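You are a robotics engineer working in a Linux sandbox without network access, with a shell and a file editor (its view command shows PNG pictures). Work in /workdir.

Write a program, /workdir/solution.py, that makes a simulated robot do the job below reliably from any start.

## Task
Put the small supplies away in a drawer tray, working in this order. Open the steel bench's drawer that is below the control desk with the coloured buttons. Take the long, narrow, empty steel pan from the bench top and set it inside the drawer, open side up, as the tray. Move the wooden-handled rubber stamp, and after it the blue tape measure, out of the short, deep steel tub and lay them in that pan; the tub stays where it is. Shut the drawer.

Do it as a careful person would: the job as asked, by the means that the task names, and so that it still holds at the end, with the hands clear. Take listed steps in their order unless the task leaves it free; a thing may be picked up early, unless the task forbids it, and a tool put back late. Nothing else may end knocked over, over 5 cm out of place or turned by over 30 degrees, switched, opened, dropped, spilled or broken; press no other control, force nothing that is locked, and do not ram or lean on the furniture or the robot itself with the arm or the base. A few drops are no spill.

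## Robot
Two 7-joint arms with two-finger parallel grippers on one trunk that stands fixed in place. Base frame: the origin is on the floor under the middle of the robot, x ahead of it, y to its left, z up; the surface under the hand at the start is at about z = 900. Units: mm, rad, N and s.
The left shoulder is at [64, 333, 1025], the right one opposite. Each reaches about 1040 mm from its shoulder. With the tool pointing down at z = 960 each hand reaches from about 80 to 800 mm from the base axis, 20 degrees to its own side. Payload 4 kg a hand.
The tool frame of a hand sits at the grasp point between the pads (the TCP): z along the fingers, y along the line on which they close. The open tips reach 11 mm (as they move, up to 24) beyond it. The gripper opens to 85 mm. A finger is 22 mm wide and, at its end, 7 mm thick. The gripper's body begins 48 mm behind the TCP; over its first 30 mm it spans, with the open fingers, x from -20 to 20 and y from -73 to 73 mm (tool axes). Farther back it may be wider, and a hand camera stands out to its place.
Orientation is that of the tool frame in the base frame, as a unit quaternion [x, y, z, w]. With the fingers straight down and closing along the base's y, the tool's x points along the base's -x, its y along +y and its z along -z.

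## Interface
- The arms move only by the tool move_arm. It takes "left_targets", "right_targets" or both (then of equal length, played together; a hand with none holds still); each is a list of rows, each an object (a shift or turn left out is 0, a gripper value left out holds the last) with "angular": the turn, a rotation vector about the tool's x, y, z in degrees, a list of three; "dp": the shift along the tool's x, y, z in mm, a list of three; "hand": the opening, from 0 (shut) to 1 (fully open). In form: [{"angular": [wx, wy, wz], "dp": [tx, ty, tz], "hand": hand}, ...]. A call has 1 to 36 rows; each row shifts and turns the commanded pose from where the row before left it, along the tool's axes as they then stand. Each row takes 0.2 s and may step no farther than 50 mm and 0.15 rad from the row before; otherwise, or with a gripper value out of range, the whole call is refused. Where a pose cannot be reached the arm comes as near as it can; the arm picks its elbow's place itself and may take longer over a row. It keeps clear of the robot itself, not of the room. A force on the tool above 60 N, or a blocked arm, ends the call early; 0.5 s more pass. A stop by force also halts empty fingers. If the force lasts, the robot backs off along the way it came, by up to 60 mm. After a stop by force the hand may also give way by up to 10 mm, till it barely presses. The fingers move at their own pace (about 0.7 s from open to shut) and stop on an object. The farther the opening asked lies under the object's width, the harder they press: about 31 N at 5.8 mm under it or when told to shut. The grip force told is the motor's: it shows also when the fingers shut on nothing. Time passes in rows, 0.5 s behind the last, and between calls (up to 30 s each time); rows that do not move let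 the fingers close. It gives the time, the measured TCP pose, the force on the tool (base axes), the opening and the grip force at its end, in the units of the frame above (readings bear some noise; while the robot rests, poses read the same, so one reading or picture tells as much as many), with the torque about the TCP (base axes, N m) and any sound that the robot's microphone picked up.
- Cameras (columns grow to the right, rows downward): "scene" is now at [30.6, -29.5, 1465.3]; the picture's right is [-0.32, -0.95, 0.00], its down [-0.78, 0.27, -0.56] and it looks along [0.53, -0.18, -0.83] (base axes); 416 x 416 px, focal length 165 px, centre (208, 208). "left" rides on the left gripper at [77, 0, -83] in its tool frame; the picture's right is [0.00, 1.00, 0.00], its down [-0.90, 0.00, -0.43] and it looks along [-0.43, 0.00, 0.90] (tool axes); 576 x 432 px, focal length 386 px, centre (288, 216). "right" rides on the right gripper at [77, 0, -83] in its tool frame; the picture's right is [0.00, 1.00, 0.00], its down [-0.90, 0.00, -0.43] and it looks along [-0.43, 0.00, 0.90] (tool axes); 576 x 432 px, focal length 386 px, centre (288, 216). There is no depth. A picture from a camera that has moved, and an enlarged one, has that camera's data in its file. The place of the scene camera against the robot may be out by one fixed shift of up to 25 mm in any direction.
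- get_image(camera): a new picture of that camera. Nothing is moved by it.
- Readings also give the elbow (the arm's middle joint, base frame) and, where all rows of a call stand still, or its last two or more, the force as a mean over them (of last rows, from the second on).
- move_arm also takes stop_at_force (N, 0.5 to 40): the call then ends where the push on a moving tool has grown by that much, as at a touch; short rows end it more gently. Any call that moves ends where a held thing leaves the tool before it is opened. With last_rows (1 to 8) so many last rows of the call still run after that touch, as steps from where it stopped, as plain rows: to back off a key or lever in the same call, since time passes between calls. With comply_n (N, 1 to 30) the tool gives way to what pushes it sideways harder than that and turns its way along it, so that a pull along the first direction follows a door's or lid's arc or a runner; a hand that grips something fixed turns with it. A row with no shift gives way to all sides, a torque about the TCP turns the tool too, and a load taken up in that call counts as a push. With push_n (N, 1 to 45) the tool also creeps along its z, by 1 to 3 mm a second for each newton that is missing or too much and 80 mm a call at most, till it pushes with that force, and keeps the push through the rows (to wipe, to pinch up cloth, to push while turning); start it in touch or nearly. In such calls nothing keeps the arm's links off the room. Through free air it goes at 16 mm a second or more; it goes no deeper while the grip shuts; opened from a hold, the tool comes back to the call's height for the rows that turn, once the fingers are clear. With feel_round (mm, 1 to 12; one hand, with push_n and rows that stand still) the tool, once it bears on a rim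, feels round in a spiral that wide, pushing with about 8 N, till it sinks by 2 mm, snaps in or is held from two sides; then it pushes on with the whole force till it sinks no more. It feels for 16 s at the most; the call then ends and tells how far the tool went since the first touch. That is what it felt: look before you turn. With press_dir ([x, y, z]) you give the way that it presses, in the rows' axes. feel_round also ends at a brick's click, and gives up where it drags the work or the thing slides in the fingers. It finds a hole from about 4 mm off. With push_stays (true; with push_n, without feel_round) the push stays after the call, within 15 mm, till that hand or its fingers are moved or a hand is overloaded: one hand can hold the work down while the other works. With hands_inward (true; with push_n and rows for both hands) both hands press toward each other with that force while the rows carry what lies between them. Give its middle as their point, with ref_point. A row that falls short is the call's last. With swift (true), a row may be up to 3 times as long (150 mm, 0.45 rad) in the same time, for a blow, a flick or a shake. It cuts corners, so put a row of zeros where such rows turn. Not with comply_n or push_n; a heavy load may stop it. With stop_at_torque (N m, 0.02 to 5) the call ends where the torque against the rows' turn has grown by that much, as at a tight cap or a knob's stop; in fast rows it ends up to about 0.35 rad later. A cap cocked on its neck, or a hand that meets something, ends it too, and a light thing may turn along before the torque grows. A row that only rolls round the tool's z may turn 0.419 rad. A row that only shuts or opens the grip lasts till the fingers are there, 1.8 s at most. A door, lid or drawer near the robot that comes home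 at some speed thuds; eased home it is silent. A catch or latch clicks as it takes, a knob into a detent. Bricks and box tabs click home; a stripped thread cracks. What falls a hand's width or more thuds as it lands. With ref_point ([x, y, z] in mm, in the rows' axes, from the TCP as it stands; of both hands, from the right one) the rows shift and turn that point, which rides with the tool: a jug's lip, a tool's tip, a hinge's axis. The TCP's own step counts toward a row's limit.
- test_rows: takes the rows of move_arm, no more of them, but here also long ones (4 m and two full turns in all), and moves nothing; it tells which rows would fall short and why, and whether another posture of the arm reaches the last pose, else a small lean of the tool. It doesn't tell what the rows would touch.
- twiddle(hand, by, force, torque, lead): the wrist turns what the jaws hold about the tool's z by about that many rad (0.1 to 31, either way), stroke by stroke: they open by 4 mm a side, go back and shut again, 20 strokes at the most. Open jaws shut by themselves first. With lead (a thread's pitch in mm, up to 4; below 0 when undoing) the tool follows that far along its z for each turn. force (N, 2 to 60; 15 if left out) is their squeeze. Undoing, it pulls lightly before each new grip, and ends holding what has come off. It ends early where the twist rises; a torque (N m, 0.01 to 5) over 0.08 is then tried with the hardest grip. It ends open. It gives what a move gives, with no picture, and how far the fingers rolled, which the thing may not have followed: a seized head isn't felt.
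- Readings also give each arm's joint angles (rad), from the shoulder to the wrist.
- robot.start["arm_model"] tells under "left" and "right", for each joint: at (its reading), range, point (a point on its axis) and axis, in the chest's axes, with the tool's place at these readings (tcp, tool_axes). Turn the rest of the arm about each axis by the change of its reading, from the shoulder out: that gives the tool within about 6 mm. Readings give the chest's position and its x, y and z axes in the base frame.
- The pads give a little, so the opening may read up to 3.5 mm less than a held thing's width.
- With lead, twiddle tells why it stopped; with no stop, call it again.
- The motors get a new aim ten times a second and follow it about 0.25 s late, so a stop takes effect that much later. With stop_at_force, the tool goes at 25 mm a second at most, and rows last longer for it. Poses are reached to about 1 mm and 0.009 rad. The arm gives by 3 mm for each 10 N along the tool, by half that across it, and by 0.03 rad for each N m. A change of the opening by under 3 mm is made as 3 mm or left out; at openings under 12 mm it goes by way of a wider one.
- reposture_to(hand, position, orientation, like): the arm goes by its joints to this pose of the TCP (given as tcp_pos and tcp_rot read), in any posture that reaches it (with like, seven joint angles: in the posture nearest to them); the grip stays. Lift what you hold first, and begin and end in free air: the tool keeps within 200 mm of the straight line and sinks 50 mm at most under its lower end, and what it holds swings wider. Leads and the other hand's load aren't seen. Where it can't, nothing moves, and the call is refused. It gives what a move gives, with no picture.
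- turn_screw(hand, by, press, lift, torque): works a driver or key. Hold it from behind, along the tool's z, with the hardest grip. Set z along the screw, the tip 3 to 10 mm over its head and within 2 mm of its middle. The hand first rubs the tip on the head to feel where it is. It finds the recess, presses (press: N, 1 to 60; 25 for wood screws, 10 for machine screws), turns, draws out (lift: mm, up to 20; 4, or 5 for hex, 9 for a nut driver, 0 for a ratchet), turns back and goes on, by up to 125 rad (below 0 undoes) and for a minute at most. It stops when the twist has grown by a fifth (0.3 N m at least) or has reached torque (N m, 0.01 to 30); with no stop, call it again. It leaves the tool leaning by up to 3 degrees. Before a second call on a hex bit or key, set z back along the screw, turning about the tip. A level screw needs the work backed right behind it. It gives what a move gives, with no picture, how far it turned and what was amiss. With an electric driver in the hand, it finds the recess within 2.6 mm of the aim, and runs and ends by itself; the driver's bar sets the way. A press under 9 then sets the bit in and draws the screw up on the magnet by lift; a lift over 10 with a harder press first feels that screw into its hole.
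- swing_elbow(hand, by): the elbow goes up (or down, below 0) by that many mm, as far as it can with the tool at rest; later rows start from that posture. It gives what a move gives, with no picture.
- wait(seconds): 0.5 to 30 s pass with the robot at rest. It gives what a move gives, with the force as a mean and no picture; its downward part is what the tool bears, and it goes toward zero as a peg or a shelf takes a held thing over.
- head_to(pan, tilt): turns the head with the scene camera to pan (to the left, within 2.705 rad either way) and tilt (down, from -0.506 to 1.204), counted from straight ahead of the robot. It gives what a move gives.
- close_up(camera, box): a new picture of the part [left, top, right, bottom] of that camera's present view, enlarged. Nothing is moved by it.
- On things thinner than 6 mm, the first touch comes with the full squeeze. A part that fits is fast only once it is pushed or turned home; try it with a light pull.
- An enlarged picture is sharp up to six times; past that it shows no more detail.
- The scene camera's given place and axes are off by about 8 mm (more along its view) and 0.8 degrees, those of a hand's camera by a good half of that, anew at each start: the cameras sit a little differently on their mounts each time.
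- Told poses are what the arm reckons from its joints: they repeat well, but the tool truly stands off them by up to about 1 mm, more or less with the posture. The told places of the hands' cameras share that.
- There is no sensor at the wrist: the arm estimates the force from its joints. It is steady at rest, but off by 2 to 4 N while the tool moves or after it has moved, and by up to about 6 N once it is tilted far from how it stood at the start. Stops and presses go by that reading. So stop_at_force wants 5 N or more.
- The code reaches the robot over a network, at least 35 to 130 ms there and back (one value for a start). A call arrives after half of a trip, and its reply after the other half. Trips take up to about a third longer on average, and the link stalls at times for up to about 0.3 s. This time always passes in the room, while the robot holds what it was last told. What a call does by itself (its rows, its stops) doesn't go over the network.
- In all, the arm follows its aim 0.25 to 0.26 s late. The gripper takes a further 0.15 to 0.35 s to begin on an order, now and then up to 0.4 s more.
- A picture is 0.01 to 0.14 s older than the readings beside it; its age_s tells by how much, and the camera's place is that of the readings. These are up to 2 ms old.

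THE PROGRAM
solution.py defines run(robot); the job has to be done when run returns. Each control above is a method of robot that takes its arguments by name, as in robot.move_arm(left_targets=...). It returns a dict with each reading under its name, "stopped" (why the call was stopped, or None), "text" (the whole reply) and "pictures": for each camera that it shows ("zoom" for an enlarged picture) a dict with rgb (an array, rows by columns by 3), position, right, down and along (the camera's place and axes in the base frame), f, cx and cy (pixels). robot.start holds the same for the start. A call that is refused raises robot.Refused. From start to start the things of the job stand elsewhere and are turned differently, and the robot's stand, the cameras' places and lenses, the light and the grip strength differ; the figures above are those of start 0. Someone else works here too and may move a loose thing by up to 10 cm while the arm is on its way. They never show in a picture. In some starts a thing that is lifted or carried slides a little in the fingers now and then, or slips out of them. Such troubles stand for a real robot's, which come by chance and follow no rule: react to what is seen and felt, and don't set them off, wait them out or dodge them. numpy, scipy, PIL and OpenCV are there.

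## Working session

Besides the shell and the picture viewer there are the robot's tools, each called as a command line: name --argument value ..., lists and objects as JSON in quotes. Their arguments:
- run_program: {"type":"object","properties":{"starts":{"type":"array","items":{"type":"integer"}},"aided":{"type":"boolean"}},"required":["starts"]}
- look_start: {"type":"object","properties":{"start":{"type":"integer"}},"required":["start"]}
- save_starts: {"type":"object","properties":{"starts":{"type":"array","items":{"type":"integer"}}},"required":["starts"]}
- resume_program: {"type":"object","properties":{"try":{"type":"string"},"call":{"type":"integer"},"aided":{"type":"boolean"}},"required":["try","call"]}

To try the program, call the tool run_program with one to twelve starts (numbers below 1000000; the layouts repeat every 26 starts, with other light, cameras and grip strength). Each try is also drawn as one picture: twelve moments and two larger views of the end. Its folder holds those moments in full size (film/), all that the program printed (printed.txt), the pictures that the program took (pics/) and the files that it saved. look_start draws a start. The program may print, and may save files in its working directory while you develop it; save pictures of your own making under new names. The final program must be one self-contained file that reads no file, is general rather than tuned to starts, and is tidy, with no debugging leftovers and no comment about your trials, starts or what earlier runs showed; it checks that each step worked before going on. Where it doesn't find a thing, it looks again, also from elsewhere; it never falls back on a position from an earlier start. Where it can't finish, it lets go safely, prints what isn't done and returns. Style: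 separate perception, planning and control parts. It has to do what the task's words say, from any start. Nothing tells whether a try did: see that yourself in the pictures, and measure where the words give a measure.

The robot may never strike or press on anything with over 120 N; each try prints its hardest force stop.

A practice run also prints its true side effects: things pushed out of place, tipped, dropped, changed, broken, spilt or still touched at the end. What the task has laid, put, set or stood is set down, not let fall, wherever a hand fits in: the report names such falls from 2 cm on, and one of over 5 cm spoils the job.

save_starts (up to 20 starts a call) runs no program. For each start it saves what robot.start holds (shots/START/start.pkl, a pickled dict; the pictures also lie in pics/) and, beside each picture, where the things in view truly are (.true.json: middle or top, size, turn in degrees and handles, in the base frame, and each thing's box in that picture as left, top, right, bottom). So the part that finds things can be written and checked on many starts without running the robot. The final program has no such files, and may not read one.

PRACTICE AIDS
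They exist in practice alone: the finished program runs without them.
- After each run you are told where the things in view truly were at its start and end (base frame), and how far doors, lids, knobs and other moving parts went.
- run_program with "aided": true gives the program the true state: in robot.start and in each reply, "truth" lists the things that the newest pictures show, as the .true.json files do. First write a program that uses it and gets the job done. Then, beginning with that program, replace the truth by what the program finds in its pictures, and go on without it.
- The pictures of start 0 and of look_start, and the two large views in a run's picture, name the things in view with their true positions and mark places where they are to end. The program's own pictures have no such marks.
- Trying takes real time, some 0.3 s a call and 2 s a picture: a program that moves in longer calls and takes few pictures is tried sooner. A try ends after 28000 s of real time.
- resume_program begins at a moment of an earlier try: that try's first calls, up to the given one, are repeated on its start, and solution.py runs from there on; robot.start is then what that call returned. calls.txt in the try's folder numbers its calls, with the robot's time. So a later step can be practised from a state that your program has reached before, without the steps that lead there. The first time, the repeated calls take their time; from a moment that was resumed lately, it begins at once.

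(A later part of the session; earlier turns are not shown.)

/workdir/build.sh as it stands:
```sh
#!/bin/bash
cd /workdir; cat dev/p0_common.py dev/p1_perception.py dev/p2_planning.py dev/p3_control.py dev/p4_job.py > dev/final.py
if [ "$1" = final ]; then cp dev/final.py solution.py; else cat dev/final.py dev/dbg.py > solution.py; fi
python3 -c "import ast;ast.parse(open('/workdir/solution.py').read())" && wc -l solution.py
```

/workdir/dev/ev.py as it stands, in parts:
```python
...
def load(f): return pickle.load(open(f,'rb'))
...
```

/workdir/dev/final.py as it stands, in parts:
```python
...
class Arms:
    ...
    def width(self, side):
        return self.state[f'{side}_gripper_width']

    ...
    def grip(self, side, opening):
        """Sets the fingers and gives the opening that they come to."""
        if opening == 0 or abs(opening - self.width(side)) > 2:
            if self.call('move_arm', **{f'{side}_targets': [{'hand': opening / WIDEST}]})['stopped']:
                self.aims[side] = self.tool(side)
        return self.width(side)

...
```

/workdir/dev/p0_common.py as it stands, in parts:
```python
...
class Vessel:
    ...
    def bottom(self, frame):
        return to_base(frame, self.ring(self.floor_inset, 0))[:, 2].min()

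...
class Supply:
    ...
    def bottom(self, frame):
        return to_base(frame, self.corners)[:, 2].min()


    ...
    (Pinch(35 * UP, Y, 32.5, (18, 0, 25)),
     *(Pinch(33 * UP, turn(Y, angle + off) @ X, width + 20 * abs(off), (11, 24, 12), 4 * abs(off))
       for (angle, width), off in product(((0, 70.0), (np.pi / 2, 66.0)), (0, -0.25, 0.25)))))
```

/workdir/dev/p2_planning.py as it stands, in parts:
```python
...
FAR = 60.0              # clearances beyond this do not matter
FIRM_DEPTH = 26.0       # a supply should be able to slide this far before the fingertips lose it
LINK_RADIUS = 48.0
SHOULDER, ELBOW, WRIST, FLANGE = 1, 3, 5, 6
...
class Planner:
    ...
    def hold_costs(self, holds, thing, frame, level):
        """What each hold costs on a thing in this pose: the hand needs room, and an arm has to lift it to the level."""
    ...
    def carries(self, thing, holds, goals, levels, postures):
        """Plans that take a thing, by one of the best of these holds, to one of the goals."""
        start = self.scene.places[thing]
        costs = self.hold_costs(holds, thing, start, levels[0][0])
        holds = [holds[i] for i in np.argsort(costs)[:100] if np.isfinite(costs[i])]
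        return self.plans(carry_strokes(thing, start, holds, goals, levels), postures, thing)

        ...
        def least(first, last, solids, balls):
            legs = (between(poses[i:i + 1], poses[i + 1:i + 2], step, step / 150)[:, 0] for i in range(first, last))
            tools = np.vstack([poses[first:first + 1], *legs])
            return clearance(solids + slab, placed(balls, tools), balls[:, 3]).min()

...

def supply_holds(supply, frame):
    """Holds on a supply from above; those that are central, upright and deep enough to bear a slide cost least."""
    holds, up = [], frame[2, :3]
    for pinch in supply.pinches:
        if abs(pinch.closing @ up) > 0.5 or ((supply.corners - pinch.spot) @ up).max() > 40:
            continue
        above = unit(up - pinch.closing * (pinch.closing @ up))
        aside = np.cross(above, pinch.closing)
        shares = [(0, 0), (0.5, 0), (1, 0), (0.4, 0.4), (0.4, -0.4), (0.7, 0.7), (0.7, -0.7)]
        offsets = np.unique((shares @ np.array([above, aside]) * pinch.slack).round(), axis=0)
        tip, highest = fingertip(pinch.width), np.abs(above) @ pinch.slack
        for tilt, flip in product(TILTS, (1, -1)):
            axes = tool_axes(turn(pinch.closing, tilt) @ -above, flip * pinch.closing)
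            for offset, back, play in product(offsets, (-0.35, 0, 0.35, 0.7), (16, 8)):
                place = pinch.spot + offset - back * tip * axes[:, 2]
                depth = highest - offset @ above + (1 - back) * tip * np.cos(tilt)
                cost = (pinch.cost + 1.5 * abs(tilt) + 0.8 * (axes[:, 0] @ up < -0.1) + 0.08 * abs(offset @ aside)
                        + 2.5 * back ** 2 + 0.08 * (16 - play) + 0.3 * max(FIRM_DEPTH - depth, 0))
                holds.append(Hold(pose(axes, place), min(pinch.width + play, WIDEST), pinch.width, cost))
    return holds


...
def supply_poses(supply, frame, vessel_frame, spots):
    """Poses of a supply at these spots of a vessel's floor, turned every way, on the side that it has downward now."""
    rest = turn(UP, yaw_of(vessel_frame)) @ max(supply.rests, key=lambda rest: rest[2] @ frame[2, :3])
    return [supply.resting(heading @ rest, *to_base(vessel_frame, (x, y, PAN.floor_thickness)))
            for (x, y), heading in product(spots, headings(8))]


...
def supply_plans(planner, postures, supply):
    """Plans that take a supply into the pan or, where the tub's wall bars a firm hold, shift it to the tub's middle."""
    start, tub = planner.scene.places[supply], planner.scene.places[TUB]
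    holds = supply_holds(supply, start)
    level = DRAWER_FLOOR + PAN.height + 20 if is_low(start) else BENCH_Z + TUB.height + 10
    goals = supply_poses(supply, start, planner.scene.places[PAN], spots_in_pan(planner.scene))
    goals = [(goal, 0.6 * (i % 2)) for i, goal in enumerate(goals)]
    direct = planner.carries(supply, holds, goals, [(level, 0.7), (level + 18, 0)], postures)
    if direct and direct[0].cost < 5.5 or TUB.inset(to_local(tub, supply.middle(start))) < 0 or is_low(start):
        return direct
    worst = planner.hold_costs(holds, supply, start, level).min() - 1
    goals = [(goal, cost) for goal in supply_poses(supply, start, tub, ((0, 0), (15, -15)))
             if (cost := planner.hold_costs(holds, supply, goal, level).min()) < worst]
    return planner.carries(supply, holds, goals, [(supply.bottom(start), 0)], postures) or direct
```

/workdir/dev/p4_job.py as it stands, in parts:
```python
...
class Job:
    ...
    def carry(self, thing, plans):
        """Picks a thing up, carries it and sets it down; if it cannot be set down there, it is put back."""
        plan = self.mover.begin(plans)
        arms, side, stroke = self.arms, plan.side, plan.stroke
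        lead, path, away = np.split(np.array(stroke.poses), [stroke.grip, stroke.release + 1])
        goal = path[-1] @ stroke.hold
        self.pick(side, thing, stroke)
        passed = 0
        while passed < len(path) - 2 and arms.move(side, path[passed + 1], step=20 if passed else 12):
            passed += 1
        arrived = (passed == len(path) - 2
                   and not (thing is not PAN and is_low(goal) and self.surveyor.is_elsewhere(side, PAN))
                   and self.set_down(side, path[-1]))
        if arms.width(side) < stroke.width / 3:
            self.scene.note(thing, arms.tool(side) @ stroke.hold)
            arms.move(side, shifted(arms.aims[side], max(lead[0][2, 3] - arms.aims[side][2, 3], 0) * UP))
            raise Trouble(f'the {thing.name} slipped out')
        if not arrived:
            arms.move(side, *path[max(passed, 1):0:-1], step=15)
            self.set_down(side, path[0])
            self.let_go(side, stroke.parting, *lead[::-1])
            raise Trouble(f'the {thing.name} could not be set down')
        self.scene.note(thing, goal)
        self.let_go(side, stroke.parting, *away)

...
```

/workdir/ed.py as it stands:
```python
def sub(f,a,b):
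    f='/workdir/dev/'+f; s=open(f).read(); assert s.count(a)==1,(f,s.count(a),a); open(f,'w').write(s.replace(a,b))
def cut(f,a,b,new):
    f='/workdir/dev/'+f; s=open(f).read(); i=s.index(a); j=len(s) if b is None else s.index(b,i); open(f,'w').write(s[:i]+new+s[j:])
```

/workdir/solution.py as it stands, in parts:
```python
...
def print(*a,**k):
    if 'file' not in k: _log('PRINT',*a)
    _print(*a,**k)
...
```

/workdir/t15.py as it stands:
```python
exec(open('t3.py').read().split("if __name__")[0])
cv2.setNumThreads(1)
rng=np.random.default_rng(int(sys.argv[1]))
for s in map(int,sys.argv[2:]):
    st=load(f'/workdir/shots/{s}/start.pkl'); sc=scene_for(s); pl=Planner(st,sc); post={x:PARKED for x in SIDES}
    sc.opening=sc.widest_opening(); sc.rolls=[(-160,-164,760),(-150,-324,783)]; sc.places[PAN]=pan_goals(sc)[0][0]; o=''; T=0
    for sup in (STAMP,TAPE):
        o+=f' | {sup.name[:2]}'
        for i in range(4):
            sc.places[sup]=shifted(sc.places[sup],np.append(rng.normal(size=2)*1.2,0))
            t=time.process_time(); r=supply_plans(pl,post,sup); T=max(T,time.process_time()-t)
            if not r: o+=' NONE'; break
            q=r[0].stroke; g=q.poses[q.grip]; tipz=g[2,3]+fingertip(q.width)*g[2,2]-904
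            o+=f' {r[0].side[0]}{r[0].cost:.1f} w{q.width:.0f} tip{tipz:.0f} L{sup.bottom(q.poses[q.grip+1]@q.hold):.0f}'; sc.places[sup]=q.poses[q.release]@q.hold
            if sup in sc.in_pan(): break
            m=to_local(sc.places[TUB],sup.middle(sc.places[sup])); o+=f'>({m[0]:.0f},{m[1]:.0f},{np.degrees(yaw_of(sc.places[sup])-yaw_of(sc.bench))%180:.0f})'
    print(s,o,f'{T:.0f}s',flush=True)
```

```bash
cd /workdir && python3 - <<'E'
from ed import *
sub('p4_job.py',"""        if arms.width(side) < stroke.width / 3:
""","""        if (arms.width(side) if arrived else arms.grip(side, 0)) < stroke.width / 3:
""")
sub('p2_planning.py','''def supply_holds(supply, frame):
    """Holds on a supply from above; those that are central, upright and deep enough to bear a slide cost least."""''','''def supply_holds(supply, frame, slide):
    """Holds on a supply from above; those that are central, upright and deep enough to bear this slide cost least."""''')
sub('p2_planning.py',"0.3 * max(FIRM_DEPTH - depth, 0)","0.3 * max(slide - depth, 0)")
sub('p2_planning.py',"FIRM_DEPTH = 26.0       # a supply should be able to slide this far before the fingertips lose it\n","SLIDE = 26.0            # a carried supply should be able to slide this far before the fingertips lose it\n")
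sub('p2_planning.py',"holds = supply_holds(supply, start)","holds = supply_holds(supply, start, SLIDE)")
sub('p2_planning.py',"""    goals = [(goal, cost) for goal in supply_poses(supply, start, tub, ((0, 0), (15, -15)))
             if (cost := planner.hold_costs(holds, supply, goal, level).min()) < worst]
    return planner.carries(supply, holds, goals, [(supply.bottom(start), 0)], postures) or direct""","""    goals = [(goal, 2 * cost) for goal in supply_poses(supply, start, tub, ((0, 0), (15, -15)))
             if (cost := planner.hold_costs(holds, supply, goal, level).min()) < worst]
    light_holds = supply_holds(supply, start, SLIDE / 3)
    return planner.carries(supply, light_holds, goals, [(supply.bottom(start), 0)], postures) or direct""")
sub('p0_common.py',"(11, 24, 12), 4 * abs(off))","(11, 24, 12), 2.5 + 4 * abs(off))")
E
./build.sh; export OMP_NUM_THREADS=1 OPENBLAS_NUM_THREADS=1; (python3 t15.py 2 0 1 2 4 5 6 7 & python3 t15.py 2 14 19 20 22 24 25 25; wait) 2>&1 | sort -n | sed 's/| st.*| ta/ta/'
```

```text
1919 solution.py
0  ta r8.8 w32 tip55 L906>(15,-15,135) r2.5 w32 tip29 L1008 5s
1  ta r6.2 w32 tip46 L906>(0,0,135) r1.5 w32 tip27 L1008 8s
2  ta r7.2 w32 tip54 L906>(0,0,0) r1.3 w32 tip27 L1008 13s
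4  ta r7.6 w32 tip54 L906>(0,0,135) r2.0 w32 tip27 L1008 9s
5  ta r4.9 w32 tip46 L906>(0,0,0) r1.3 w32 tip26 L1008 15s
6  ta l5.2 w70 tip18 L1008 6s
7  ta r8.7 w32 tip55 L906>(15,-15,135) r2.4 w32 tip28 L1008 6s
14  ta r6.0 w32 tip46 L906>(0,0,135) r1.5 w32 tip27 L1008 9s
19  ta r7.1 w32 tip54 L906>(0,0,0) r1.4 w32 tip28 L1008 11s
20  ta l3.0 w70 tip30 L906>(0,0,180) l0.9 w32 tip25 L1008 20s
22  ta r7.2 w32 tip54 L906>(0,0,0) r1.4 w32 tip28 L1008 11s
24  ta r6.6 w32 tip54 L906>(0,0,135) r1.6 w32 tip27 L1008 9s
25  ta r7.3 w32 tip54 L906>(0,0,0) r1.9 w32 tip27 L1008 8s
25  ta r7.5 w32 tip54 L906>(0,0,0) r1.9 w32 tip27 L1008 7s
```

run_program --starts '[19,20,6,120,0,2]' --aided true

```text
start 19: the program ran to its end; ended at 455 s after 230 calls; force stops 0; side effects: none; picture: runs/027_start19/film.png
truly, at the start (base frame, mm): stationery drawer middle [662.0, -209.0, 771.0], slid to 0.0 (shut 0.0, open 380.0); small steel pan middle [564.0, -358.0, 932.0], turned 61.0 degrees; rubber stamp middle [803.0, -67.0, 943.0], turned -135.0 degrees; small pan top [564.0, -358.0, 904.0], turned 61.0 degrees; tape measure middle [753.0, -17.0, 937.0], turned -135.0 degrees; front flap of the packing case middle [504.0, -582.0, 1141.0], turned to 100.0 degrees (shut 0.0, open 125.0); scrap tub middle [778.0, -42.0, 940.0], turned -135.0 degrees
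truly, at the end (base frame, mm): stationery drawer middle [662.0, -209.0, 771.0], slid to -0.0 (shut 0.0, open 380.0); small steel pan middle [723.0, -172.0, 767.0], turned 45.0 degrees; rubber stamp middle [766.0, -132.0, 778.0], turned -136.0 degrees; tape measure middle [690.0, -206.0, 772.0], turned -135.0 degrees; front flap of the packing case middle [504.0, -582.0, 1141.0], turned to 100.0 degrees (shut 0.0, open 125.0); right flap of the packing case middle [504.0, -818.0, 1137.0], turned to 100.0 degrees (shut 0.0, open 125.0)
truly, parts that move: stationery drawer slides from 0 (shut) to 380 (open) mm: 0 at the start, 0 to 280.8 on the way, -0 at the end; front flap of the packing case turns from 0 (shut) to 125 (open) degrees: 100 at the start, 100 to 100 on the way, 100 at the end; left flap of the packing case turns from 0 (shut) to 125 (open) degrees: 100 at the start, 100 to 100 on the way, 100 at the end; right flap of the packing case turns from 0 (shut) to 125 (open) degrees: 100 at the start, 100 to 100 on the way, 100 at the end; emergency stop slides from 0 (shut) to 9 (open) mm: 0 at the start, 0 to 0 on the way, 0 at the end; count zero button slides from 0 (shut) to 5 (open) mm: -0 at the start, -0 to -0 on the way, -0 at the end; jog button slides from 0 (shut) to 5 (open) mm: -0 at the start, -0 to -0 on the way, -0 at the end; mode switch turns from 0 (shut) to 100 (open) degrees: -0 at the start, -0 to -0 on the way, -0 at the end
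Trying again, as the pan is not where it was.
Trying again, as the tape measure slipped out.
wall 598s cpu 82s pics 45

start 20: the program ran to its end; ended at 336 s after 165 calls; force stops 0; side effects: none; picture: runs/027_start20/film.png
truly, at the start (base frame, mm): stationery drawer middle [810.0, 132.0, 771.0], slid to 0.0 (shut 0.0, open 380.0); small steel pan middle [834.0, 64.0, 932.0], turned -28.0 degrees; rubber stamp middle [668.0, 273.0, 943.0], turned -45.0 degrees; small pan top [834.0, 64.0, 904.0], turned -28.0 degrees; tape measure middle [619.0, 223.0, 937.0], turned -45.0 degrees; scrap tub middle [643.0, 248.0, 940.0], turned -45.0 degrees
truly, at the end (base frame, mm): stationery drawer middle [810.0, 132.0, 771.0], slid to -0.0 (shut 0.0, open 380.0); small steel pan middle [806.0, 236.0, 767.0], turned -46.0 degrees; rubber stamp middle [769.0, 271.0, 778.0], turned -41.0 degrees; tape measure middle [843.0, 199.0, 772.0], turned -45.0 degrees
truly, parts that move: stationery drawer slides from 0 (shut) to 380 (open) mm: 0 at the start, 0 to 333.6 on the way, -0 at the end; start button slides from 0 (shut) to 5 (open) mm: -0 at the start, -0 to -0 on the way, -0 at the end; stop button slides from 0 (shut) to 5 (open) mm: -0 at the start, -0 to -0 on the way, -0 at the end; reset button slides from 0 (shut) to 5 (open) mm: -0 at the start, -0 to -0 on the way, -0 at the end; speed dial turns from 0 (shut) to 100 (open) degrees: 50 at the start, 50 to 50 on the way, 50 at the end; jog button slides from 0 (shut) to 5 (open) mm: -0 at the start, -0 to -0 on the way, -0 at the end; front flap of the packing case turns from 0 (shut) to 125 (open) degrees: 100 at the start, 100 to 100 on the way, 100 at the end; left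 flap of the packing case turns from 0 (shut) to 125 (open) degrees: 100 at the start, 100 to 100 on the way, 100 at the end
wall 458s cpu 67s pics 34

start 6: the program ran to its end; ended at 301 s after 142 calls; force stops 0; side effects: none; picture: runs/027_start6/film.png
truly, at the start (base frame, mm): stationery drawer middle [740.0, 132.0, 771.0], slid to 0.0 (shut 0.0, open 380.0); small steel pan middle [779.0, 132.0, 932.0], turned -140.0 degrees; rubber stamp middle [598.0, 272.0, 943.0], turned -45.0 degrees; small pan top [779.0, 132.0, 904.0], turned -140.0 degrees; tape measure middle [548.0, 223.0, 937.0], turned -45.0 degrees; scrap tub middle [573.0, 247.0, 940.0], turned -45.0 degrees
truly, at the end (base frame, mm): stationery drawer middle [740.0, 132.0, 771.0], slid to -0.0 (shut 0.0, open 380.0); small steel pan middle [682.0, 168.0, 767.0], turned -45.0 degrees; rubber stamp middle [648.0, 206.0, 778.0], turned -45.0 degrees; tape measure middle [720.0, 131.0, 772.0], turned -1.0 degrees
truly, parts that move: stationery drawer slides from 0 (shut) to 380 (open) mm: 0 at the start, 0 to 334 on the way, -0 at the end; stop button slides from 0 (shut) to 5 (open) mm: -0 at the start, -0 to -0 on the way, -0 at the end; start button slides from 0 (shut) to 5 (open) mm: -0 at the start, -0 to -0 on the way, -0 at the end; reset button slides from 0 (shut) to 5 (open) mm: -0 at the start, -0 to -0 on the way, -0 at the end; jog button slides from 0 (shut) to 5 (open) mm: -0 at the start, -0 to -0 on the way, -0 at the end; speed dial turns from 0 (shut) to 100 (open) degrees: 50 at the start, 50 to 50 on the way, 50 at the end; pitch dial turns from 0 (shut) to 100 (open) degrees: 100 at the start, 100 to 100 on the way, 100 at the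 end; count zero button slides from 0 (shut) to 5 (open) mm: -0 at the start, -0 to -0 on the way, -0 at the end
solution.py:1894: RuntimeWarning: invalid value encountered in arccos
  _log('plans',getattr(handled,'name',handled),len(strokes),len(r),p.side,f'cost {p.cost:.2f} ({s.cost:.2f})',_r(p.posture,2),'grip',_r(g[:3,3],0),f'tilt {np.degrees(np.arccos(-g[2,2])):.0f} w {s.width}','end',_r(s.poses[s.release][:3,3],0),f'gap {self.hand_gap(s,handled,12):.1f}',f'{_tm.process_time()-t:.1f}s')
wall 401s cpu 43s pics 29

start 120: the program ran to its end; ended at 352 s after 180 calls; force stops 0; side effects: none; picture: runs/027_start120/film.png
truly, at the start (base frame, mm): stationery drawer middle [662.0, -280.0, 771.0], slid to 0.0 (shut 0.0, open 380.0); small steel pan middle [528.0, -387.0, 932.0], turned 92.0 degrees; rubber stamp middle [803.0, -138.0, 943.0], turned -135.0 degrees; small pan top [528.0, -387.0, 904.0], turned 92.0 degrees; tape measure middle [753.0, -88.0, 937.0], turned -135.0 degrees; front flap of the packing case middle [504.0, -652.0, 1141.0], turned to 100.0 degrees (shut 0.0, open 125.0); scrap tub middle [778.0, -113.0, 940.0], turned -135.0 degrees
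truly, at the end (base frame, mm): stationery drawer middle [662.0, -280.0, 771.0], slid to 0.0 (shut 0.0, open 380.0); small steel pan middle [712.0, -210.0, 767.0], turned -135.0 degrees; rubber stamp middle [749.0, -173.0, 778.0], turned -136.0 degrees; tape measure middle [675.0, -248.0, 772.0], turned -135.0 degrees; front flap of the packing case middle [504.0, -652.0, 1141.0], turned to 100.0 degrees (shut 0.0, open 125.0)
truly, parts that move: stationery drawer slides from 0 (shut) to 380 (open) mm: 0 at the start, 0 to 277.2 on the way, 0 at the end; front flap of the packing case turns from 0 (shut) to 125 (open) degrees: 100 at the start, 100 to 100 on the way, 100 at the end; right flap of the packing case turns from 0 (shut) to 125 (open) degrees: 100 at the start, 100 to 100 on the way, 100 at the end; left flap of the packing case turns from 0 (shut) to 125 (open) degrees: 100 at the start, 100 to 100 on the way, 100 at the end; reset button slides from 0 (shut) to 5 (open) mm: -0 at the start, -0 to -0 on the way, -0 at the end; stop button slides from 0 (shut) to 5 (open) mm: -0 at the start, -0 to -0 on the way, -0 at the end; jog button slides from 0 (shut) to 5 (open) mm: -0 at the start, -0 to -0 on the way, -0 at the end; emergency stop slides from 0 (shut) to 9 (open) mm: 0 at the start, 0 to 0 on the way, 0 at the end
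Trying again, as the pan is not where it was.
wall 468s cpu 53s pics 37

start 0: the program ran to its end; ended at 345 s after 169 calls; force stops 0; side effects: none; picture: runs/027_start0/film.png
truly, at the start (base frame, mm): stationery drawer middle [733.0, -280.0, 771.0], slid to 0.0 (shut 0.0, open 380.0); small steel pan middle [605.0, -406.0, 932.0], turned 62.0 degrees; rubber stamp middle [873.0, -138.0, 943.0], turned -135.0 degrees; small pan top [605.0, -406.0, 904.0], turned 62.0 degrees; tape measure middle [824.0, -88.0, 937.0], turned -135.0 degrees; front flap of the packing case middle [575.0, -652.0, 1141.0], turned to 100.0 degrees (shut 0.0, open 125.0); left flap of the packing case middle [811.0, -652.0, 1137.0], turned to 100.0 degrees (shut 0.0, open 125.0); packing case middle [693.0, -771.0, 980.0], turned -135.0 degrees
truly, at the end (base frame, mm): stationery drawer middle [733.0, -280.0, 771.0], slid to 0.0 (shut 0.0, open 380.0); small steel pan middle [838.0, -277.0, 767.0], turned 45.0 degrees; rubber stamp middle [881.0, -233.0, 778.0], turned -140.0 degrees; tape measure middle [801.0, -313.0, 772.0], turned -135.0 degrees; front flap of the packing case middle [575.0, -652.0, 1141.0], turned to 100.0 degrees (shut 0.0, open 125.0)
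truly, parts that move: stationery drawer slides from 0 (shut) to 380 (open) mm: 0 at the start, 0 to 335.5 on the way, 0 at the end; front flap of the packing case turns from 0 (shut) to 125 (open) degrees: 100 at the start, 100 to 100 on the way, 100 at the end; left flap of the packing case turns from 0 (shut) to 125 (open) degrees: 100 at the start, 100 to 100 on the way, 100 at the end; right flap of the packing case turns from 0 (shut) to 125 (open) degrees: 100 at the start, 100 to 100 on the way, 100 at the end; emergency stop slides from 0 (shut) to 9 (open) mm: 0 at the start, 0 to 0 on the way, 0 at the end; count zero button slides from 0 (shut) to 5 (open) mm: -0 at the start, -0 to -0 on the way, -0 at the end; reset button slides from 0 (shut) to 5 (open) mm: -0 at the start, -0 to -0 on the way, -0 at the end; stop button slides from 0 (shut) to 5 (open) mm: -0 at the start, -0 to -0 on the way, -0 at the end
wall 439s cpu 46s pics 32

start 2: the program ran to its end; ended at 341 s after 169 calls; force stops 0; side effects: none; picture: runs/027_start2/film.png
truly, at the start (base frame, mm): stationery drawer middle [662.0, -209.0, 771.0], slid to 0.0 (shut 0.0, open 380.0); small steel pan middle [612.0, -254.0, 932.0], turned -153.0 degrees; rubber stamp middle [803.0, -67.0, 943.0], turned -135.0 degrees; small pan top [612.0, -254.0, 904.0], turned -153.0 degrees; tape measure middle [753.0, -18.0, 937.0], turned -135.0 degrees; front flap of the packing case middle [504.0, -582.0, 1141.0], turned to 100.0 degrees (shut 0.0, open 125.0)
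truly, at the end (base frame, mm): stationery drawer middle [662.0, -209.0, 771.0], slid to -0.0 (shut 0.0, open 380.0); small steel pan middle [700.0, -150.0, 767.0], turned -135.0 degrees; rubber stamp middle [740.0, -107.0, 778.0], turned -131.0 degrees; tape measure middle [664.0, -186.0, 772.0], turned -135.0 degrees; front flap of the packing case middle [504.0, -582.0, 1141.0], turned to 100.0 degrees (shut 0.0, open 125.0); right flap of the packing case middle [504.0, -818.0, 1137.0], turned to 100.0 degrees (shut 0.0, open 125.0)
truly, parts that move: stationery drawer slides from 0 (shut) to 380 (open) mm: 0 at the start, 0 to 280.7 on the way, -0 at the end; front flap of the packing case turns from 0 (shut) to 125 (open) degrees: 100 at the start, 100 to 100 on the way, 100 at the end; right flap of the packing case turns from 0 (shut) to 125 (open) degrees: 100 at the start, 100 to 100 on the way, 100 at the end; left flap of the packing case turns from 0 (shut) to 125 (open) degrees: 100 at the start, 100 to 100 on the way, 100 at the end; emergency stop slides from 0 (shut) to 9 (open) mm: 0 at the start, 0 to 0 on the way, 0 at the end; count zero button slides from 0 (shut) to 5 (open) mm: -0 at the start, -0 to -0 on the way, -0 at the end; jog button slides from 0 (shut) to 5 (open) mm: -0 at the start, -0 to -0 on the way, -0 at the end; mode switch turns from 0 (shut) to 100 (open) degrees: -0 at the start, -0 to -0 on the way, -0 at the end
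wall 449s cpu 53s pics 33
```

```bash
cd /workdir && python3 - <<'E'
import re,glob,pickle,numpy as np
for run in sorted(glob.glob('runs/02[67]_*')):
    L=open(run+'/log.txt').read(); L=L[L.index('plans stamp'):]; L=L[:L.rindex('plans drawer')] if 'plans drawer' in L else L
    F=[np.linalg.norm(eval(m[1])) for m in re.finditer(r"(?:'stop_at_force': 9\}|0\.0 \{\}) tcp \[[^]]*\] F (\[[^]]*\])",L)]
    T=[pickle.load(open(f,'rb'))['truth'].get('scrap tub') for f in sorted(glob.glob(run+'/p*.pkl'))]; T=np.array([t['centre'] for t in T if t])
    print(run[5:],'Fmax',round(max(F),1),'tub moved',round(np.linalg.norm(T-T[0],axis=1).max(),1),end=' | ')
E
./build.sh final; awk 'length>120' solution.py | wc -l; cp solution.py dev/good_028.py
```

```text
026_start13 Fmax 5.6 tub moved 0.0 | 026_start19 Fmax 7.7 tub moved 32.2 | 026_start24 Fmax 6.7 tub moved 0.0 | 026_start311 Fmax 4.5 tub moved 0.0 | 026_start4 Fmax 6.8 tub moved 0.0 | 026_start5 Fmax 4.3 tub moved 0.0 | 026_start56 Fmax 6.3 tub moved 1.0 | 026_start7 Fmax 3.8 tub moved 0.0 | 027_start0 Fmax 4.4 tub moved 1.0 | 027_start120 Fmax 2.8 tub moved 0.0 | 027_start19 Fmax 8.1 tub moved 1.4 | 027_start2 Fmax 7.0 tub moved 13.3 | 027_start20 Fmax 4.0 tub moved 7.6 | 027_start6 Fmax 1.7 tub moved 0.0 | 1821 solution.py
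0
```

run_program --starts '[2600,2601,2604,2605,2607,2610,2611,2613,2615,2620,2624,2625]'

```text
start 2600: the program ran to its end; ended at 342 s after 170 calls; force stops 0; side effects: none; picture: runs/028_start2600/film.png
truly, at the start (base frame, mm): stationery drawer middle [733.0, -280.0, 771.0], slid to 0.0 (shut 0.0, open 380.0); small steel pan middle [605.0, -407.0, 932.0], turned 62.0 degrees; rubber stamp middle [873.0, -138.0, 943.0], turned -135.0 degrees; small pan top [605.0, -407.0, 904.0], turned 62.0 degrees; tape measure middle [824.0, -88.0, 937.0], turned -135.0 degrees; front flap of the packing case middle [575.0, -653.0, 1141.0], turned to 100.0 degrees (shut 0.0, open 125.0)
truly, at the end (base frame, mm): stationery drawer middle [733.0, -280.0, 771.0], slid to -0.0 (shut 0.0, open 380.0); small steel pan middle [839.0, -278.0, 767.0], turned 45.0 degrees; rubber stamp middle [879.0, -236.0, 778.0], turned -140.0 degrees; tape measure middle [803.0, -316.0, 772.0], turned 135.0 degrees; front flap of the packing case middle [575.0, -653.0, 1141.0], turned to 100.0 degrees (shut 0.0, open 125.0)
truly, parts that move: stationery drawer slides from 0 (shut) to 380 (open) mm: 0 at the start, 0 to 336.7 on the way, -0 at the end; front flap of the packing case turns from 0 (shut) to 125 (open) degrees: 100 at the start, 100 to 100 on the way, 100 at the end; right flap of the packing case turns from 0 (shut) to 125 (open) degrees: 100 at the start, 100 to 100 on the way, 100 at the end; left flap of the packing case turns from 0 (shut) to 125 (open) degrees: 100 at the start, 100 to 100 on the way, 100 at the end; emergency stop slides from 0 (shut) to 9 (open) mm: 0 at the start, 0 to 0 on the way, 0 at the end; count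 zero button slides from 0 (shut) to 5 (open) mm: -0 at the start, -0 to -0 on the way, -0 at the end; jog button slides from 0 (shut) to 5 (open) mm: -0 at the start, -0 to -0 on the way, -0 at the end; reset button slides from 0 (shut) to 5 (open) mm: -0 at the start, -0 to -0 on the way, -0 at the end

start 2601: the program ran to its end; ended at 338 s after 165 calls; force stops 0; side effects: none; picture: runs/028_start2601/film.png
truly, at the start (base frame, mm): stationery drawer middle [662.0, -280.0, 771.0], slid to 0.0 (shut 0.0, open 380.0); small steel pan middle [500.0, -340.0, 932.0], turned -122.0 degrees; rubber stamp middle [803.0, -138.0, 943.0], turned -135.0 degrees; small pan top [500.0, -340.0, 904.0], turned -122.0 degrees; tape measure middle [753.0, -88.0, 937.0], turned -135.0 degrees
truly, at the end (base frame, mm): stationery drawer middle [662.0, -280.0, 771.0], slid to 0.0 (shut 0.0, open 380.0); small steel pan middle [714.0, -206.0, 767.0], turned -135.0 degrees; rubber stamp middle [751.0, -168.0, 778.0], turned -135.0 degrees; tape measure middle [678.0, -243.0, 772.0], turned 135.0 degrees; front flap of the packing case middle [504.0, -652.0, 1141.0], turned to 100.0 degrees (shut 0.0, open 125.0)
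truly, parts that move: stationery drawer slides from 0 (shut) to 380 (open) mm: 0 at the start, 0 to 279.2 on the way, 0 at the end; front flap of the packing case turns from 0 (shut) to 125 (open) degrees: 100 at the start, 100 to 100 on the way, 100 at the end; right flap of the packing case turns from 0 (shut) to 125 (open) degrees: 100 at the start, 100 to 100 on the way, 100 at the end; left flap of the packing case turns from 0 (shut) to 125 (open) degrees: 100 at the start, 100 to 100 on the way, 100 at the end; emergency stop slides from 0 (shut) to 9 (open) mm: 0 at the start, 0 to 0 on the way, 0 at the end; stop button slides from 0 (shut) to 5 (open) mm: -0 at the start, -0 to -0 on the way, -0 at the end; reset button slides from 0 (shut) to 5 (open) mm: -0 at the start, -0 to -0 on the way, -0 at the end; start button slides from 0 (shut) to 5 (open) mm: -0 at the start, -0 to -0 on the way, -0 at the end

start 2604: the program ran to its end; ended at 350 s after 171 calls; force stops 0; side effects: none; picture: runs/028_start2604/film.png
truly, at the start (base frame, mm): stationery drawer middle [697.0, -245.0, 771.0], slid to 0.0 (shut 0.0, open 380.0); small steel pan middle [598.0, -358.0, 932.0], turned -152.0 degrees; rubber stamp middle [838.0, -102.0, 943.0], turned -135.0 degrees; small pan top [598.0, -358.0, 904.0], turned -152.0 degrees; tape measure middle [788.0, -53.0, 937.0], turned -135.0 degrees; front flap of the packing case middle [540.0, -617.0, 1141.0], turned to 100.0 degrees (shut 0.0, open 125.0)
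truly, at the end (base frame, mm): stationery drawer middle [697.0, -245.0, 771.0], slid to -0.0 (shut 0.0, open 380.0); small steel pan middle [734.0, -185.0, 767.0], turned -135.0 degrees; rubber stamp middle [775.0, -143.0, 778.0], turned -133.0 degrees; tape measure middle [697.0, -223.0, 772.0], turned -136.0 degrees; front flap of the packing case middle [540.0, -617.0, 1141.0], turned to 100.0 degrees (shut 0.0, open 125.0)
truly, parts that move: stationery drawer slides from 0 (shut) to 380 (open) mm: 0 at the start, 0 to 328.2 on the way, -0 at the end; front flap of the packing case turns from 0 (shut) to 125 (open) degrees: 100 at the start, 100 to 100 on the way, 100 at the end; right flap of the packing case turns from 0 (shut) to 125 (open) degrees: 100 at the start, 100 to 100 on the way, 100 at the end; left flap of the packing case turns from 0 (shut) to 125 (open) degrees: 100 at the start, 100 to 100 on the way, 100 at the end; emergency stop slides from 0 (shut) to 9 (open) mm: 0 at the start, 0 to 0 on the way, 0 at the end; count zero button slides from 0 (shut) to 5 (open) mm: -0 at the start, -0 to -0 on the way, -0 at the end; mode switch turns from 0 (shut) to 100 (open) degrees: -0 at the start, -0 to -0 on the way, -0 at the end; jog button slides from 0 (shut) to 5 (open) mm: -0 at the start, -0 to -0 on the way, -0 at the end

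start 2605: the program ran to its end; ended at 347 s after 169 calls; force stops 0; side effects: none; picture: runs/028_start2605/film.png
truly, at the start (base frame, mm): stationery drawer middle [627.0, -245.0, 771.0], slid to 0.0 (shut 0.0, open 380.0); small steel pan middle [687.0, -361.0, 932.0], turned -64.0 degrees; rubber stamp middle [767.0, -102.0, 943.0], turned -135.0 degrees; small pan top [687.0, -361.0, 904.0], turned -64.0 degrees; tape measure middle [718.0, -53.0, 937.0], turned -135.0 degrees; scrap tub middle [742.0, -78.0, 940.0], turned -135.0 degrees; front flap of the packing case middle [469.0, -617.0, 1141.0], turned to 100.0 degrees (shut 0.0, open 125.0)
truly, at the end (base frame, mm): stationery drawer middle [627.0, -245.0, 771.0], slid to -0.0 (shut 0.0, open 380.0); small steel pan middle [652.0, -178.0, 767.0], turned 45.0 degrees; rubber stamp middle [690.0, -140.0, 778.0], turned -133.0 degrees; tape measure middle [616.0, -214.0, 772.0], turned -135.0 degrees; front flap of the packing case middle [469.0, -617.0, 1141.0], turned to 100.0 degrees (shut 0.0, open 125.0); right flap of the packing case middle [469.0, -854.0, 1137.0], turned to 100.0 degrees (shut 0.0, open 125.0)
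truly, parts that move: stationery drawer slides from 0 (shut) to 380 (open) mm: 0 at the start, 0 to 231.5 on the way, -0 at the end; front flap of the packing case turns from 0 (shut) to 125 (open) degrees: 100 at the start, 100 to 100 on the way, 100 at the end; right flap of the packing case turns from 0 (shut) to 125 (open) degrees: 100 at the start, 100 to 100 on the way, 100 at the end; left flap of the packing case turns from 0 (shut) to 125 (open) degrees: 100 at the start, 100 to 100 on the way, 100 at the end; reset button slides from 0 (shut) to 5 (open) mm: -0 at the start, -0 to -0 on the way, -0 at the end; jog button slides from 0 (shut) to 5 (open) mm: -0 at the start, -0 to -0 on the way, -0 at the end; stop button slides from 0 (shut) to 5 (open) mm: -0 at the start, -0 to -0 on the way, -0 at the end; count zero button slides from 0 (shut) to 5 (open) mm: -0 at the start, -0 to -0 on the way, -0 at the end

start 2607: the program ran to its end; ended at 356 s after 172 calls; force stops 0; side effects: none; picture: runs/028_start2607/film.png
truly, at the start (base frame, mm): stationery drawer middle [733.0, -280.0, 771.0], slid to 0.0 (shut 0.0, open 380.0); small steel pan middle [638.0, -274.0, 932.0], turned -46.0 degrees; rubber stamp middle [873.0, -138.0, 943.0], turned -135.0 degrees; small pan top [638.0, -274.0, 904.0], turned -46.0 degrees; tape measure middle [824.0, -88.0, 937.0], turned -135.0 degrees; front flap of the packing case middle [575.0, -652.0, 1141.0], turned to 100.0 degrees (shut 0.0, open 125.0)
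truly, at the end (base frame, mm): stationery drawer middle [733.0, -280.0, 771.0], slid to -0.0 (shut 0.0, open 380.0); small steel pan middle [775.0, -215.0, 767.0], turned 46.0 degrees; rubber stamp middle [818.0, -169.0, 778.0], turned -142.0 degrees; tape measure middle [740.0, -253.0, 772.0], turned -134.0 degrees; front flap of the packing case middle [575.0, -652.0, 1141.0], turned to 100.0 degrees (shut 0.0, open 125.0)
truly, parts that move: stationery drawer slides from 0 (shut) to 380 (open) mm: 0 at the start, 0 to 334 on the way, -0 at the end; front flap of the packing case turns from 0 (shut) to 125 (open) degrees: 100 at the start, 100 to 100 on the way, 100 at the end; right flap of the packing case turns from 0 (shut) to 125 (open) degrees: 100 at the start, 100 to 100 on the way, 100 at the end; left flap of the packing case turns from 0 (shut) to 125 (open) degrees: 100 at the start, 100 to 100 on the way, 100 at the end; reset button slides from 0 (shut) to 5 (open) mm: -0 at the start, -0 to -0 on the way, -0 at the end; stop button slides from 0 (shut) to 5 (open) mm: -0 at the start, -0 to -0 on the way, -0 at the end; jog button slides from 0 (shut) to 5 (open) mm: -0 at the start, -0 to -0 on the way, -0 at the end; start button slides from 0 (shut) to 5 (open) mm: -0 at the start, -0 to -0 on the way, -0 at the end

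start 2610: the program ran to its end; ended at 326 s after 162 calls; force stops 0; side effects: none; picture: runs/028_start2610/film.png
truly, at the start (base frame, mm): stationery drawer middle [697.0, -315.0, 771.0], slid to 0.0 (shut 0.0, open 380.0); small steel pan middle [439.0, -489.0, 932.0], turned 67.0 degrees; rubber stamp middle [838.0, -173.0, 943.0], turned -135.0 degrees; small pan top [439.0, -489.0, 904.0], turned 67.0 degrees; tape measure middle [788.0, -123.0, 937.0], turned -135.0 degrees; front flap of the packing case middle [540.0, -688.0, 1141.0], turned to 100.0 degrees (shut 0.0, open 125.0)
truly, at the end (base frame, mm): stationery drawer middle [697.0, -315.0, 771.0], slid to -0.0 (shut 0.0, open 380.0); small steel pan middle [748.0, -243.0, 767.0], turned 45.0 degrees; rubber stamp middle [787.0, -202.0, 778.0], turned -130.0 degrees; tape measure middle [712.0, -280.0, 772.0], turned -135.0 degrees; front flap of the packing case middle [540.0, -688.0, 1141.0], turned to 100.0 degrees (shut 0.0, open 125.0)
truly, parts that move: stationery drawer slides from 0 (shut) to 380 (open) mm: 0 at the start, 0 to 330.6 on the way, -0 at the end; front flap of the packing case turns from 0 (shut) to 125 (open) degrees: 100 at the start, 100 to 100 on the way, 100 at the end; left flap of the packing case turns from 0 (shut) to 125 (open) degrees: 100 at the start, 100 to 100 on the way, 100 at the end; right flap of the packing case turns from 0 (shut) to 125 (open) degrees: 100 at the start, 100 to 100 on the way, 100 at the end; emergency stop slides from 0 (shut) to 9 (open) mm: 0 at the start, 0 to 0 on the way, 0 at the end; count zero button slides from 0 (shut) to 5 (open) mm: -0 at the start, -0 to -0 on the way, -0 at the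 end; reset button slides from 0 (shut) to 5 (open) mm: -0 at the start, -0 to -0 on the way, -0 at the end; stop button slides from 0 (shut) to 5 (open) mm: -0 at the start, -0 to -0 on the way, -0 at the end

start 2611: the program ran to its end; ended at 335 s after 169 calls; force stops 0; side effects: none; picture: runs/028_start2611/film.png
truly, at the start (base frame, mm): stationery drawer middle [733.0, -280.0, 771.0], slid to 0.0 (shut 0.0, open 380.0); small steel pan middle [511.0, -410.0, 932.0], turned 33.0 degrees; rubber stamp middle [873.0, -138.0, 943.0], turned -135.0 degrees; small pan top [511.0, -410.0, 904.0], turned 33.0 degrees; tape measure middle [824.0, -88.0, 937.0], turned -135.0 degrees; front flap of the packing case middle [575.0, -652.0, 1141.0], turned to 100.0 degrees (shut 0.0, open 125.0)
truly, at the end (base frame, mm): stationery drawer middle [733.0, -280.0, 771.0], slid to -0.0 (shut 0.0, open 380.0); small steel pan middle [775.0, -216.0, 767.0], turned 46.0 degrees; rubber stamp middle [816.0, -173.0, 778.0], turned -131.0 degrees; tape measure middle [739.0, -254.0, 772.0], turned -134.0 degrees; front flap of the packing case middle [575.0, -652.0, 1141.0], turned to 100.0 degrees (shut 0.0, open 125.0)
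truly, parts that move: stationery drawer slides from 0 (shut) to 380 (open) mm: 0 at the start, 0 to 335.4 on the way, -0 at the end; front flap of the packing case turns from 0 (shut) to 125 (open) degrees: 100 at the start, 100 to 100 on the way, 100 at the end; left flap of the packing case turns from 0 (shut) to 125 (open) degrees: 100 at the start, 100 to 100 on the way, 100 at the end; right flap of the packing case turns from 0 (shut) to 125 (open) degrees: 100 at the start, 100 to 100 on the way, 100 at the end; reset button slides from 0 (shut) to 5 (open) mm: -0 at the start, -0 to -0 on the way, -0 at the end; emergency stop slides from 0 (shut) to 9 (open) mm: 0 at the start, 0 to 0 on the way, 0 at the end; count zero button slides from 0 (shut) to 5 (open) mm: -0 at the start, -0 to -0 on the way, -0 at the end; stop button slides from 0 (shut) to 5 (open) mm: -0 at the start, -0 to -0 on the way, -0 at the end

start 2613: the program ran to its end; ended at 357 s after 181 calls; force stops 0; side effects: none; picture: runs/028_start2613/film.png
truly, at the start (base frame, mm): stationery drawer middle [733.0, -280.0, 771.0], slid to 0.0 (shut 0.0, open 380.0); small steel pan middle [600.0, -404.0, 932.0], turned -112.0 degrees; rubber stamp middle [873.0, -138.0, 943.0], turned -135.0 degrees; small pan top [600.0, -404.0, 904.0], turned -112.0 degrees; tape measure middle [824.0, -88.0, 937.0], turned -135.0 degrees
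truly, at the end (base frame, mm): stationery drawer middle [733.0, -280.0, 771.0], slid to -0.0 (shut 0.0, open 380.0); small steel pan middle [838.0, -278.0, 767.0], turned -134.0 degrees; rubber stamp middle [877.0, -235.0, 778.0], turned -139.0 degrees; tape measure middle [802.0, -316.0, 772.0], turned 136.0 degrees; front flap of the packing case middle [575.0, -652.0, 1141.0], turned to 100.0 degrees (shut 0.0, open 125.0)
truly, parts that move: stationery drawer slides from 0 (shut) to 380 (open) mm: 0 at the start, 0 to 335.5 on the way, -0 at the end; front flap of the packing case turns from 0 (shut) to 125 (open) degrees: 100 at the start, 100 to 100 on the way, 100 at the end; right flap of the packing case turns from 0 (shut) to 125 (open) degrees: 100 at the start, 100 to 100 on the way, 100 at the end; left flap of the packing case turns from 0 (shut) to 125 (open) degrees: 100 at the start, 100 to 100 on the way, 100 at the end; emergency stop slides from 0 (shut) to 9 (open) mm: 0 at the start, 0 to 0 on the way, 0 at the end; count zero button slides from 0 (shut) to 5 (open) mm: -0 at the start, -0 to -0 on the way, -0 at the end; jog button slides from 0 (shut) to 5 (open) mm: -0 at the start, -0 to -0 on the way, -0 at the end; reset button slides from 0 (shut) to 5 (open) mm: -0 at the start, -0 to -0 on the way, -0 at the end
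Trying again, as the pan is not where it was.

start 2615: the program ran to its end; ended at 345 s after 166 calls; force stops 0; side effects: none; picture: runs/028_start2615/film.png
truly, at the start (base frame, mm): stationery drawer middle [697.0, -315.0, 771.0], slid to 0.0 (shut 0.0, open 380.0); small steel pan middle [641.0, -418.0, 932.0], turned -125.0 degrees; rubber stamp middle [838.0, -173.0, 943.0], turned -135.0 degrees; small pan top [641.0, -418.0, 904.0], turned -125.0 degrees; tape measure middle [788.0, -123.0, 937.0], turned -135.0 degrees; front flap of the packing case middle [540.0, -688.0, 1141.0], turned to 100.0 degrees (shut 0.0, open 125.0)
truly, at the end (base frame, mm): stationery drawer middle [697.0, -315.0, 771.0], slid to -0.0 (shut 0.0, open 380.0); small steel pan middle [802.0, -309.0, 767.0], turned -135.0 degrees; rubber stamp middle [843.0, -269.0, 778.0], turned -138.0 degrees; tape measure middle [768.0, -346.0, 772.0], turned -135.0 degrees; front flap of the packing case middle [540.0, -688.0, 1141.0], turned to 100.0 degrees (shut 0.0, open 125.0)
truly, parts that move: stationery drawer slides from 0 (shut) to 380 (open) mm: 0 at the start, 0 to 331.6 on the way, -0 at the end; front flap of the packing case turns from 0 (shut) to 125 (open) degrees: 100 at the start, 100 to 100 on the way, 100 at the end; right flap of the packing case turns from 0 (shut) to 125 (open) degrees: 100 at the start, 100 to 100 on the way, 100 at the end; left flap of the packing case turns from 0 (shut) to 125 (open) degrees: 100 at the start, 100 to 100 on the way, 100 at the end; reset button slides from 0 (shut) to 5 (open) mm: -0 at the start, -0 to -0 on the way, -0 at the end; stop button slides from 0 (shut) to 5 (open) mm: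 -0 at the start, -0 to -0 on the way, -0 at the end; jog button slides from 0 (shut) to 5 (open) mm: -0 at the start, -0 to -0 on the way, -0 at the end; start button slides from 0 (shut) to 5 (open) mm: -0 at the start, -0 to -0 on the way, -0 at the end

start 2620: the program ran to its end; ended at 343 s after 164 calls; force stops 0; side effects: none; picture: runs/028_start2620/film.png
truly, at the start (base frame, mm): stationery drawer middle [810.0, 132.0, 771.0], slid to 0.0 (shut 0.0, open 380.0); small steel pan middle [834.0, 64.0, 932.0], turned -28.0 degrees; rubber stamp middle [668.0, 273.0, 943.0], turned -45.0 degrees; small pan top [834.0, 64.0, 904.0], turned -28.0 degrees; tape measure middle [619.0, 223.0, 937.0], turned -45.0 degrees; scrap tub middle [643.0, 248.0, 940.0], turned -45.0 degrees
truly, at the end (base frame, mm): stationery drawer middle [810.0, 132.0, 771.0], slid to -0.0 (shut 0.0, open 380.0); small steel pan middle [809.0, 237.0, 767.0], turned -46.0 degrees; rubber stamp middle [771.0, 274.0, 778.0], turned -46.0 degrees; tape measure middle [845.0, 199.0, 772.0], turned -46.0 degrees
truly, parts that move: stationery drawer slides from 0 (shut) to 380 (open) mm: 0 at the start, 0 to 335.4 on the way, -0 at the end; stop button slides from 0 (shut) to 5 (open) mm: -0 at the start, -0 to -0 on the way, -0 at the end; reset button slides from 0 (shut) to 5 (open) mm: -0 at the start, -0 to -0 on the way, -0 at the end; speed dial turns from 0 (shut) to 100 (open) degrees: 50 at the start, 50 to 50 on the way, 50 at the end; jog button slides from 0 (shut) to 5 (open) mm: -0 at the start, -0 to -0 on the way, -0 at the end; front flap of the packing case turns from 0 (shut) to 125 (open) degrees: 100 at the start, 100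 to 100 on the way, 100 at the end; left flap of the packing case turns from 0 (shut) to 125 (open) degrees: 100 at the start, 100 to 100 on the way, 100 at the end; emergency stop slides from 0 (shut) to 9 (open) mm: 0 at the start, 0 to 0 on the way, 0 at the end

start 2624: the program ran to its end; ended at 220 s after 138 calls; force stops 0; side effects: none; picture: runs/028_start2624/film.png
truly, at the start (base frame, mm): stationery drawer middle [697.0, -316.0, 771.0], slid to 0.0 (shut 0.0, open 380.0); small steel pan middle [410.0, -518.0, 932.0], turned -166.0 degrees; rubber stamp middle [838.0, -173.0, 943.0], turned -135.0 degrees; small pan top [410.0, -518.0, 904.0], turned -166.0 degrees; front flap of the packing case middle [539.0, -688.0, 1141.0], turned to 100.0 degrees (shut 0.0, open 125.0)
truly, at the end (base frame, mm): stationery drawer middle [465.0, -83.0, 771.0], slid to 328.8 (shut 0.0, open 380.0); small steel pan middle [410.0, -518.0, 932.0], turned -166.0 degrees; inside of the stationery drawer top [506.0, -125.0, 735.0], turned -135.0 degrees; rubber stamp middle [838.0, -173.0, 943.0], turned -135.0 degrees; small pan top [410.0, -518.0, 904.0], turned -166.0 degrees; tape measure middle [788.0, -124.0, 937.0], turned -135.0 degrees; front flap of the packing case middle [539.0, -688.0, 1141.0], turned to 100.0 degrees (shut 0.0, open 125.0)
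truly, parts that move: stationery drawer slides from 0 (shut) to 380 (open) mm: 0 at the start, 0 to 328.8 on the way, 328.8 at the end; front flap of the packing case turns from 0 (shut) to 125 (open) degrees: 100 at the start, 100 to 100 on the way, 100 at the end; reset button slides from 0 (shut) to 5 (open) mm: -0 at the start, -0 to -0 on the way, -0 at the end; left flap of the packing case turns from 0 (shut) to 125 (open) degrees: 100 at the start, 100 to 100 on the way, 100 at the end; emergency stop slides from 0 (shut) to 9 (open) mm: 0 at the start, 0 to 0 on the way, 0 at the end; count zero button slides from 0 (shut) to 5 (open) mm: -0 at the start, -0 to -0 on the way, -0 at the end; right flap of the packing case turns from 0 (shut) to 125 (open) degrees: 100 at the start, 100 to 100 on the way, 100 at the end
Trying again, as the pan is not where it was.
Trying again, as the pan is not where it was.
Trying again, as the pan is not where it was.
Trying again, as the pan is not where it was.
Trying again, as the pan is not where it was.
Trying again, as the pan is not where it was.
Trying again, as the pan is not where it was.
Trying again, as the pan is not where it was.
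Stopped, as the pan is not where it was. Not done: set the pan in the drawer, lay the stamp in the pan, lay the tape measure in the pan, shut the drawer.

start 2625: the program ran to its end; ended at 323 s after 163 calls; force stops 0; side effects: none; picture: runs/028_start2625/film.png
truly, at the start (base frame, mm): stationery drawer middle [697.0, -315.0, 771.0], slid to 0.0 (shut 0.0, open 380.0); small steel pan middle [414.0, -518.0, 932.0], turned 148.0 degrees; rubber stamp middle [838.0, -173.0, 943.0], turned -135.0 degrees; small pan top [414.0, -518.0, 904.0], turned 148.0 degrees; tape measure middle [788.0, -123.0, 937.0], turned -135.0 degrees; front flap of the packing case middle [540.0, -688.0, 1141.0], turned to 100.0 degrees (shut 0.0, open 125.0)
truly, at the end (base frame, mm): stationery drawer middle [697.0, -315.0, 771.0], slid to -0.0 (shut 0.0, open 380.0); small steel pan middle [742.0, -251.0, 767.0], turned -135.0 degrees; rubber stamp middle [781.0, -210.0, 778.0], turned -131.0 degrees; tape measure middle [705.0, -289.0, 772.0], turned -135.0 degrees; front flap of the packing case middle [540.0, -688.0, 1141.0], turned to 100.0 degrees (shut 0.0, open 125.0)
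truly, parts that move: stationery drawer slides from 0 (shut) to 380 (open) mm: 0 at the start, 0 to 331.5 on the way, -0 at the end; front flap of the packing case turns from 0 (shut) to 125 (open) degrees: 100 at the start, 100 to 100 on the way, 100 at the end; left flap of the packing case turns from 0 (shut) to 125 (open) degrees: 100 at the start, 100 to 100 on the way, 100 at the end; emergency stop slides from 0 (shut) to 9 (open) mm: 0 at the start, 0 to 0 on the way, 0 at the end; count zero button slides from 0 (shut) to 5 (open) mm: -0 at the start, -0 to -0 on the way, -0 at the end; right flap of the packing case turns from 0 (shut) to 125 (open) degrees: 100 at the start, 100 to 100 on the way, 100 at the end; reset button slides from 0 (shut) to 5 (open) mm: -0 at the start, -0 to -0 on the way, -0 at the end; stop button slides from 0 (shut) to 5 (open) mm: -0 at the start, -0 to -0 on the way, -0 at the end
```

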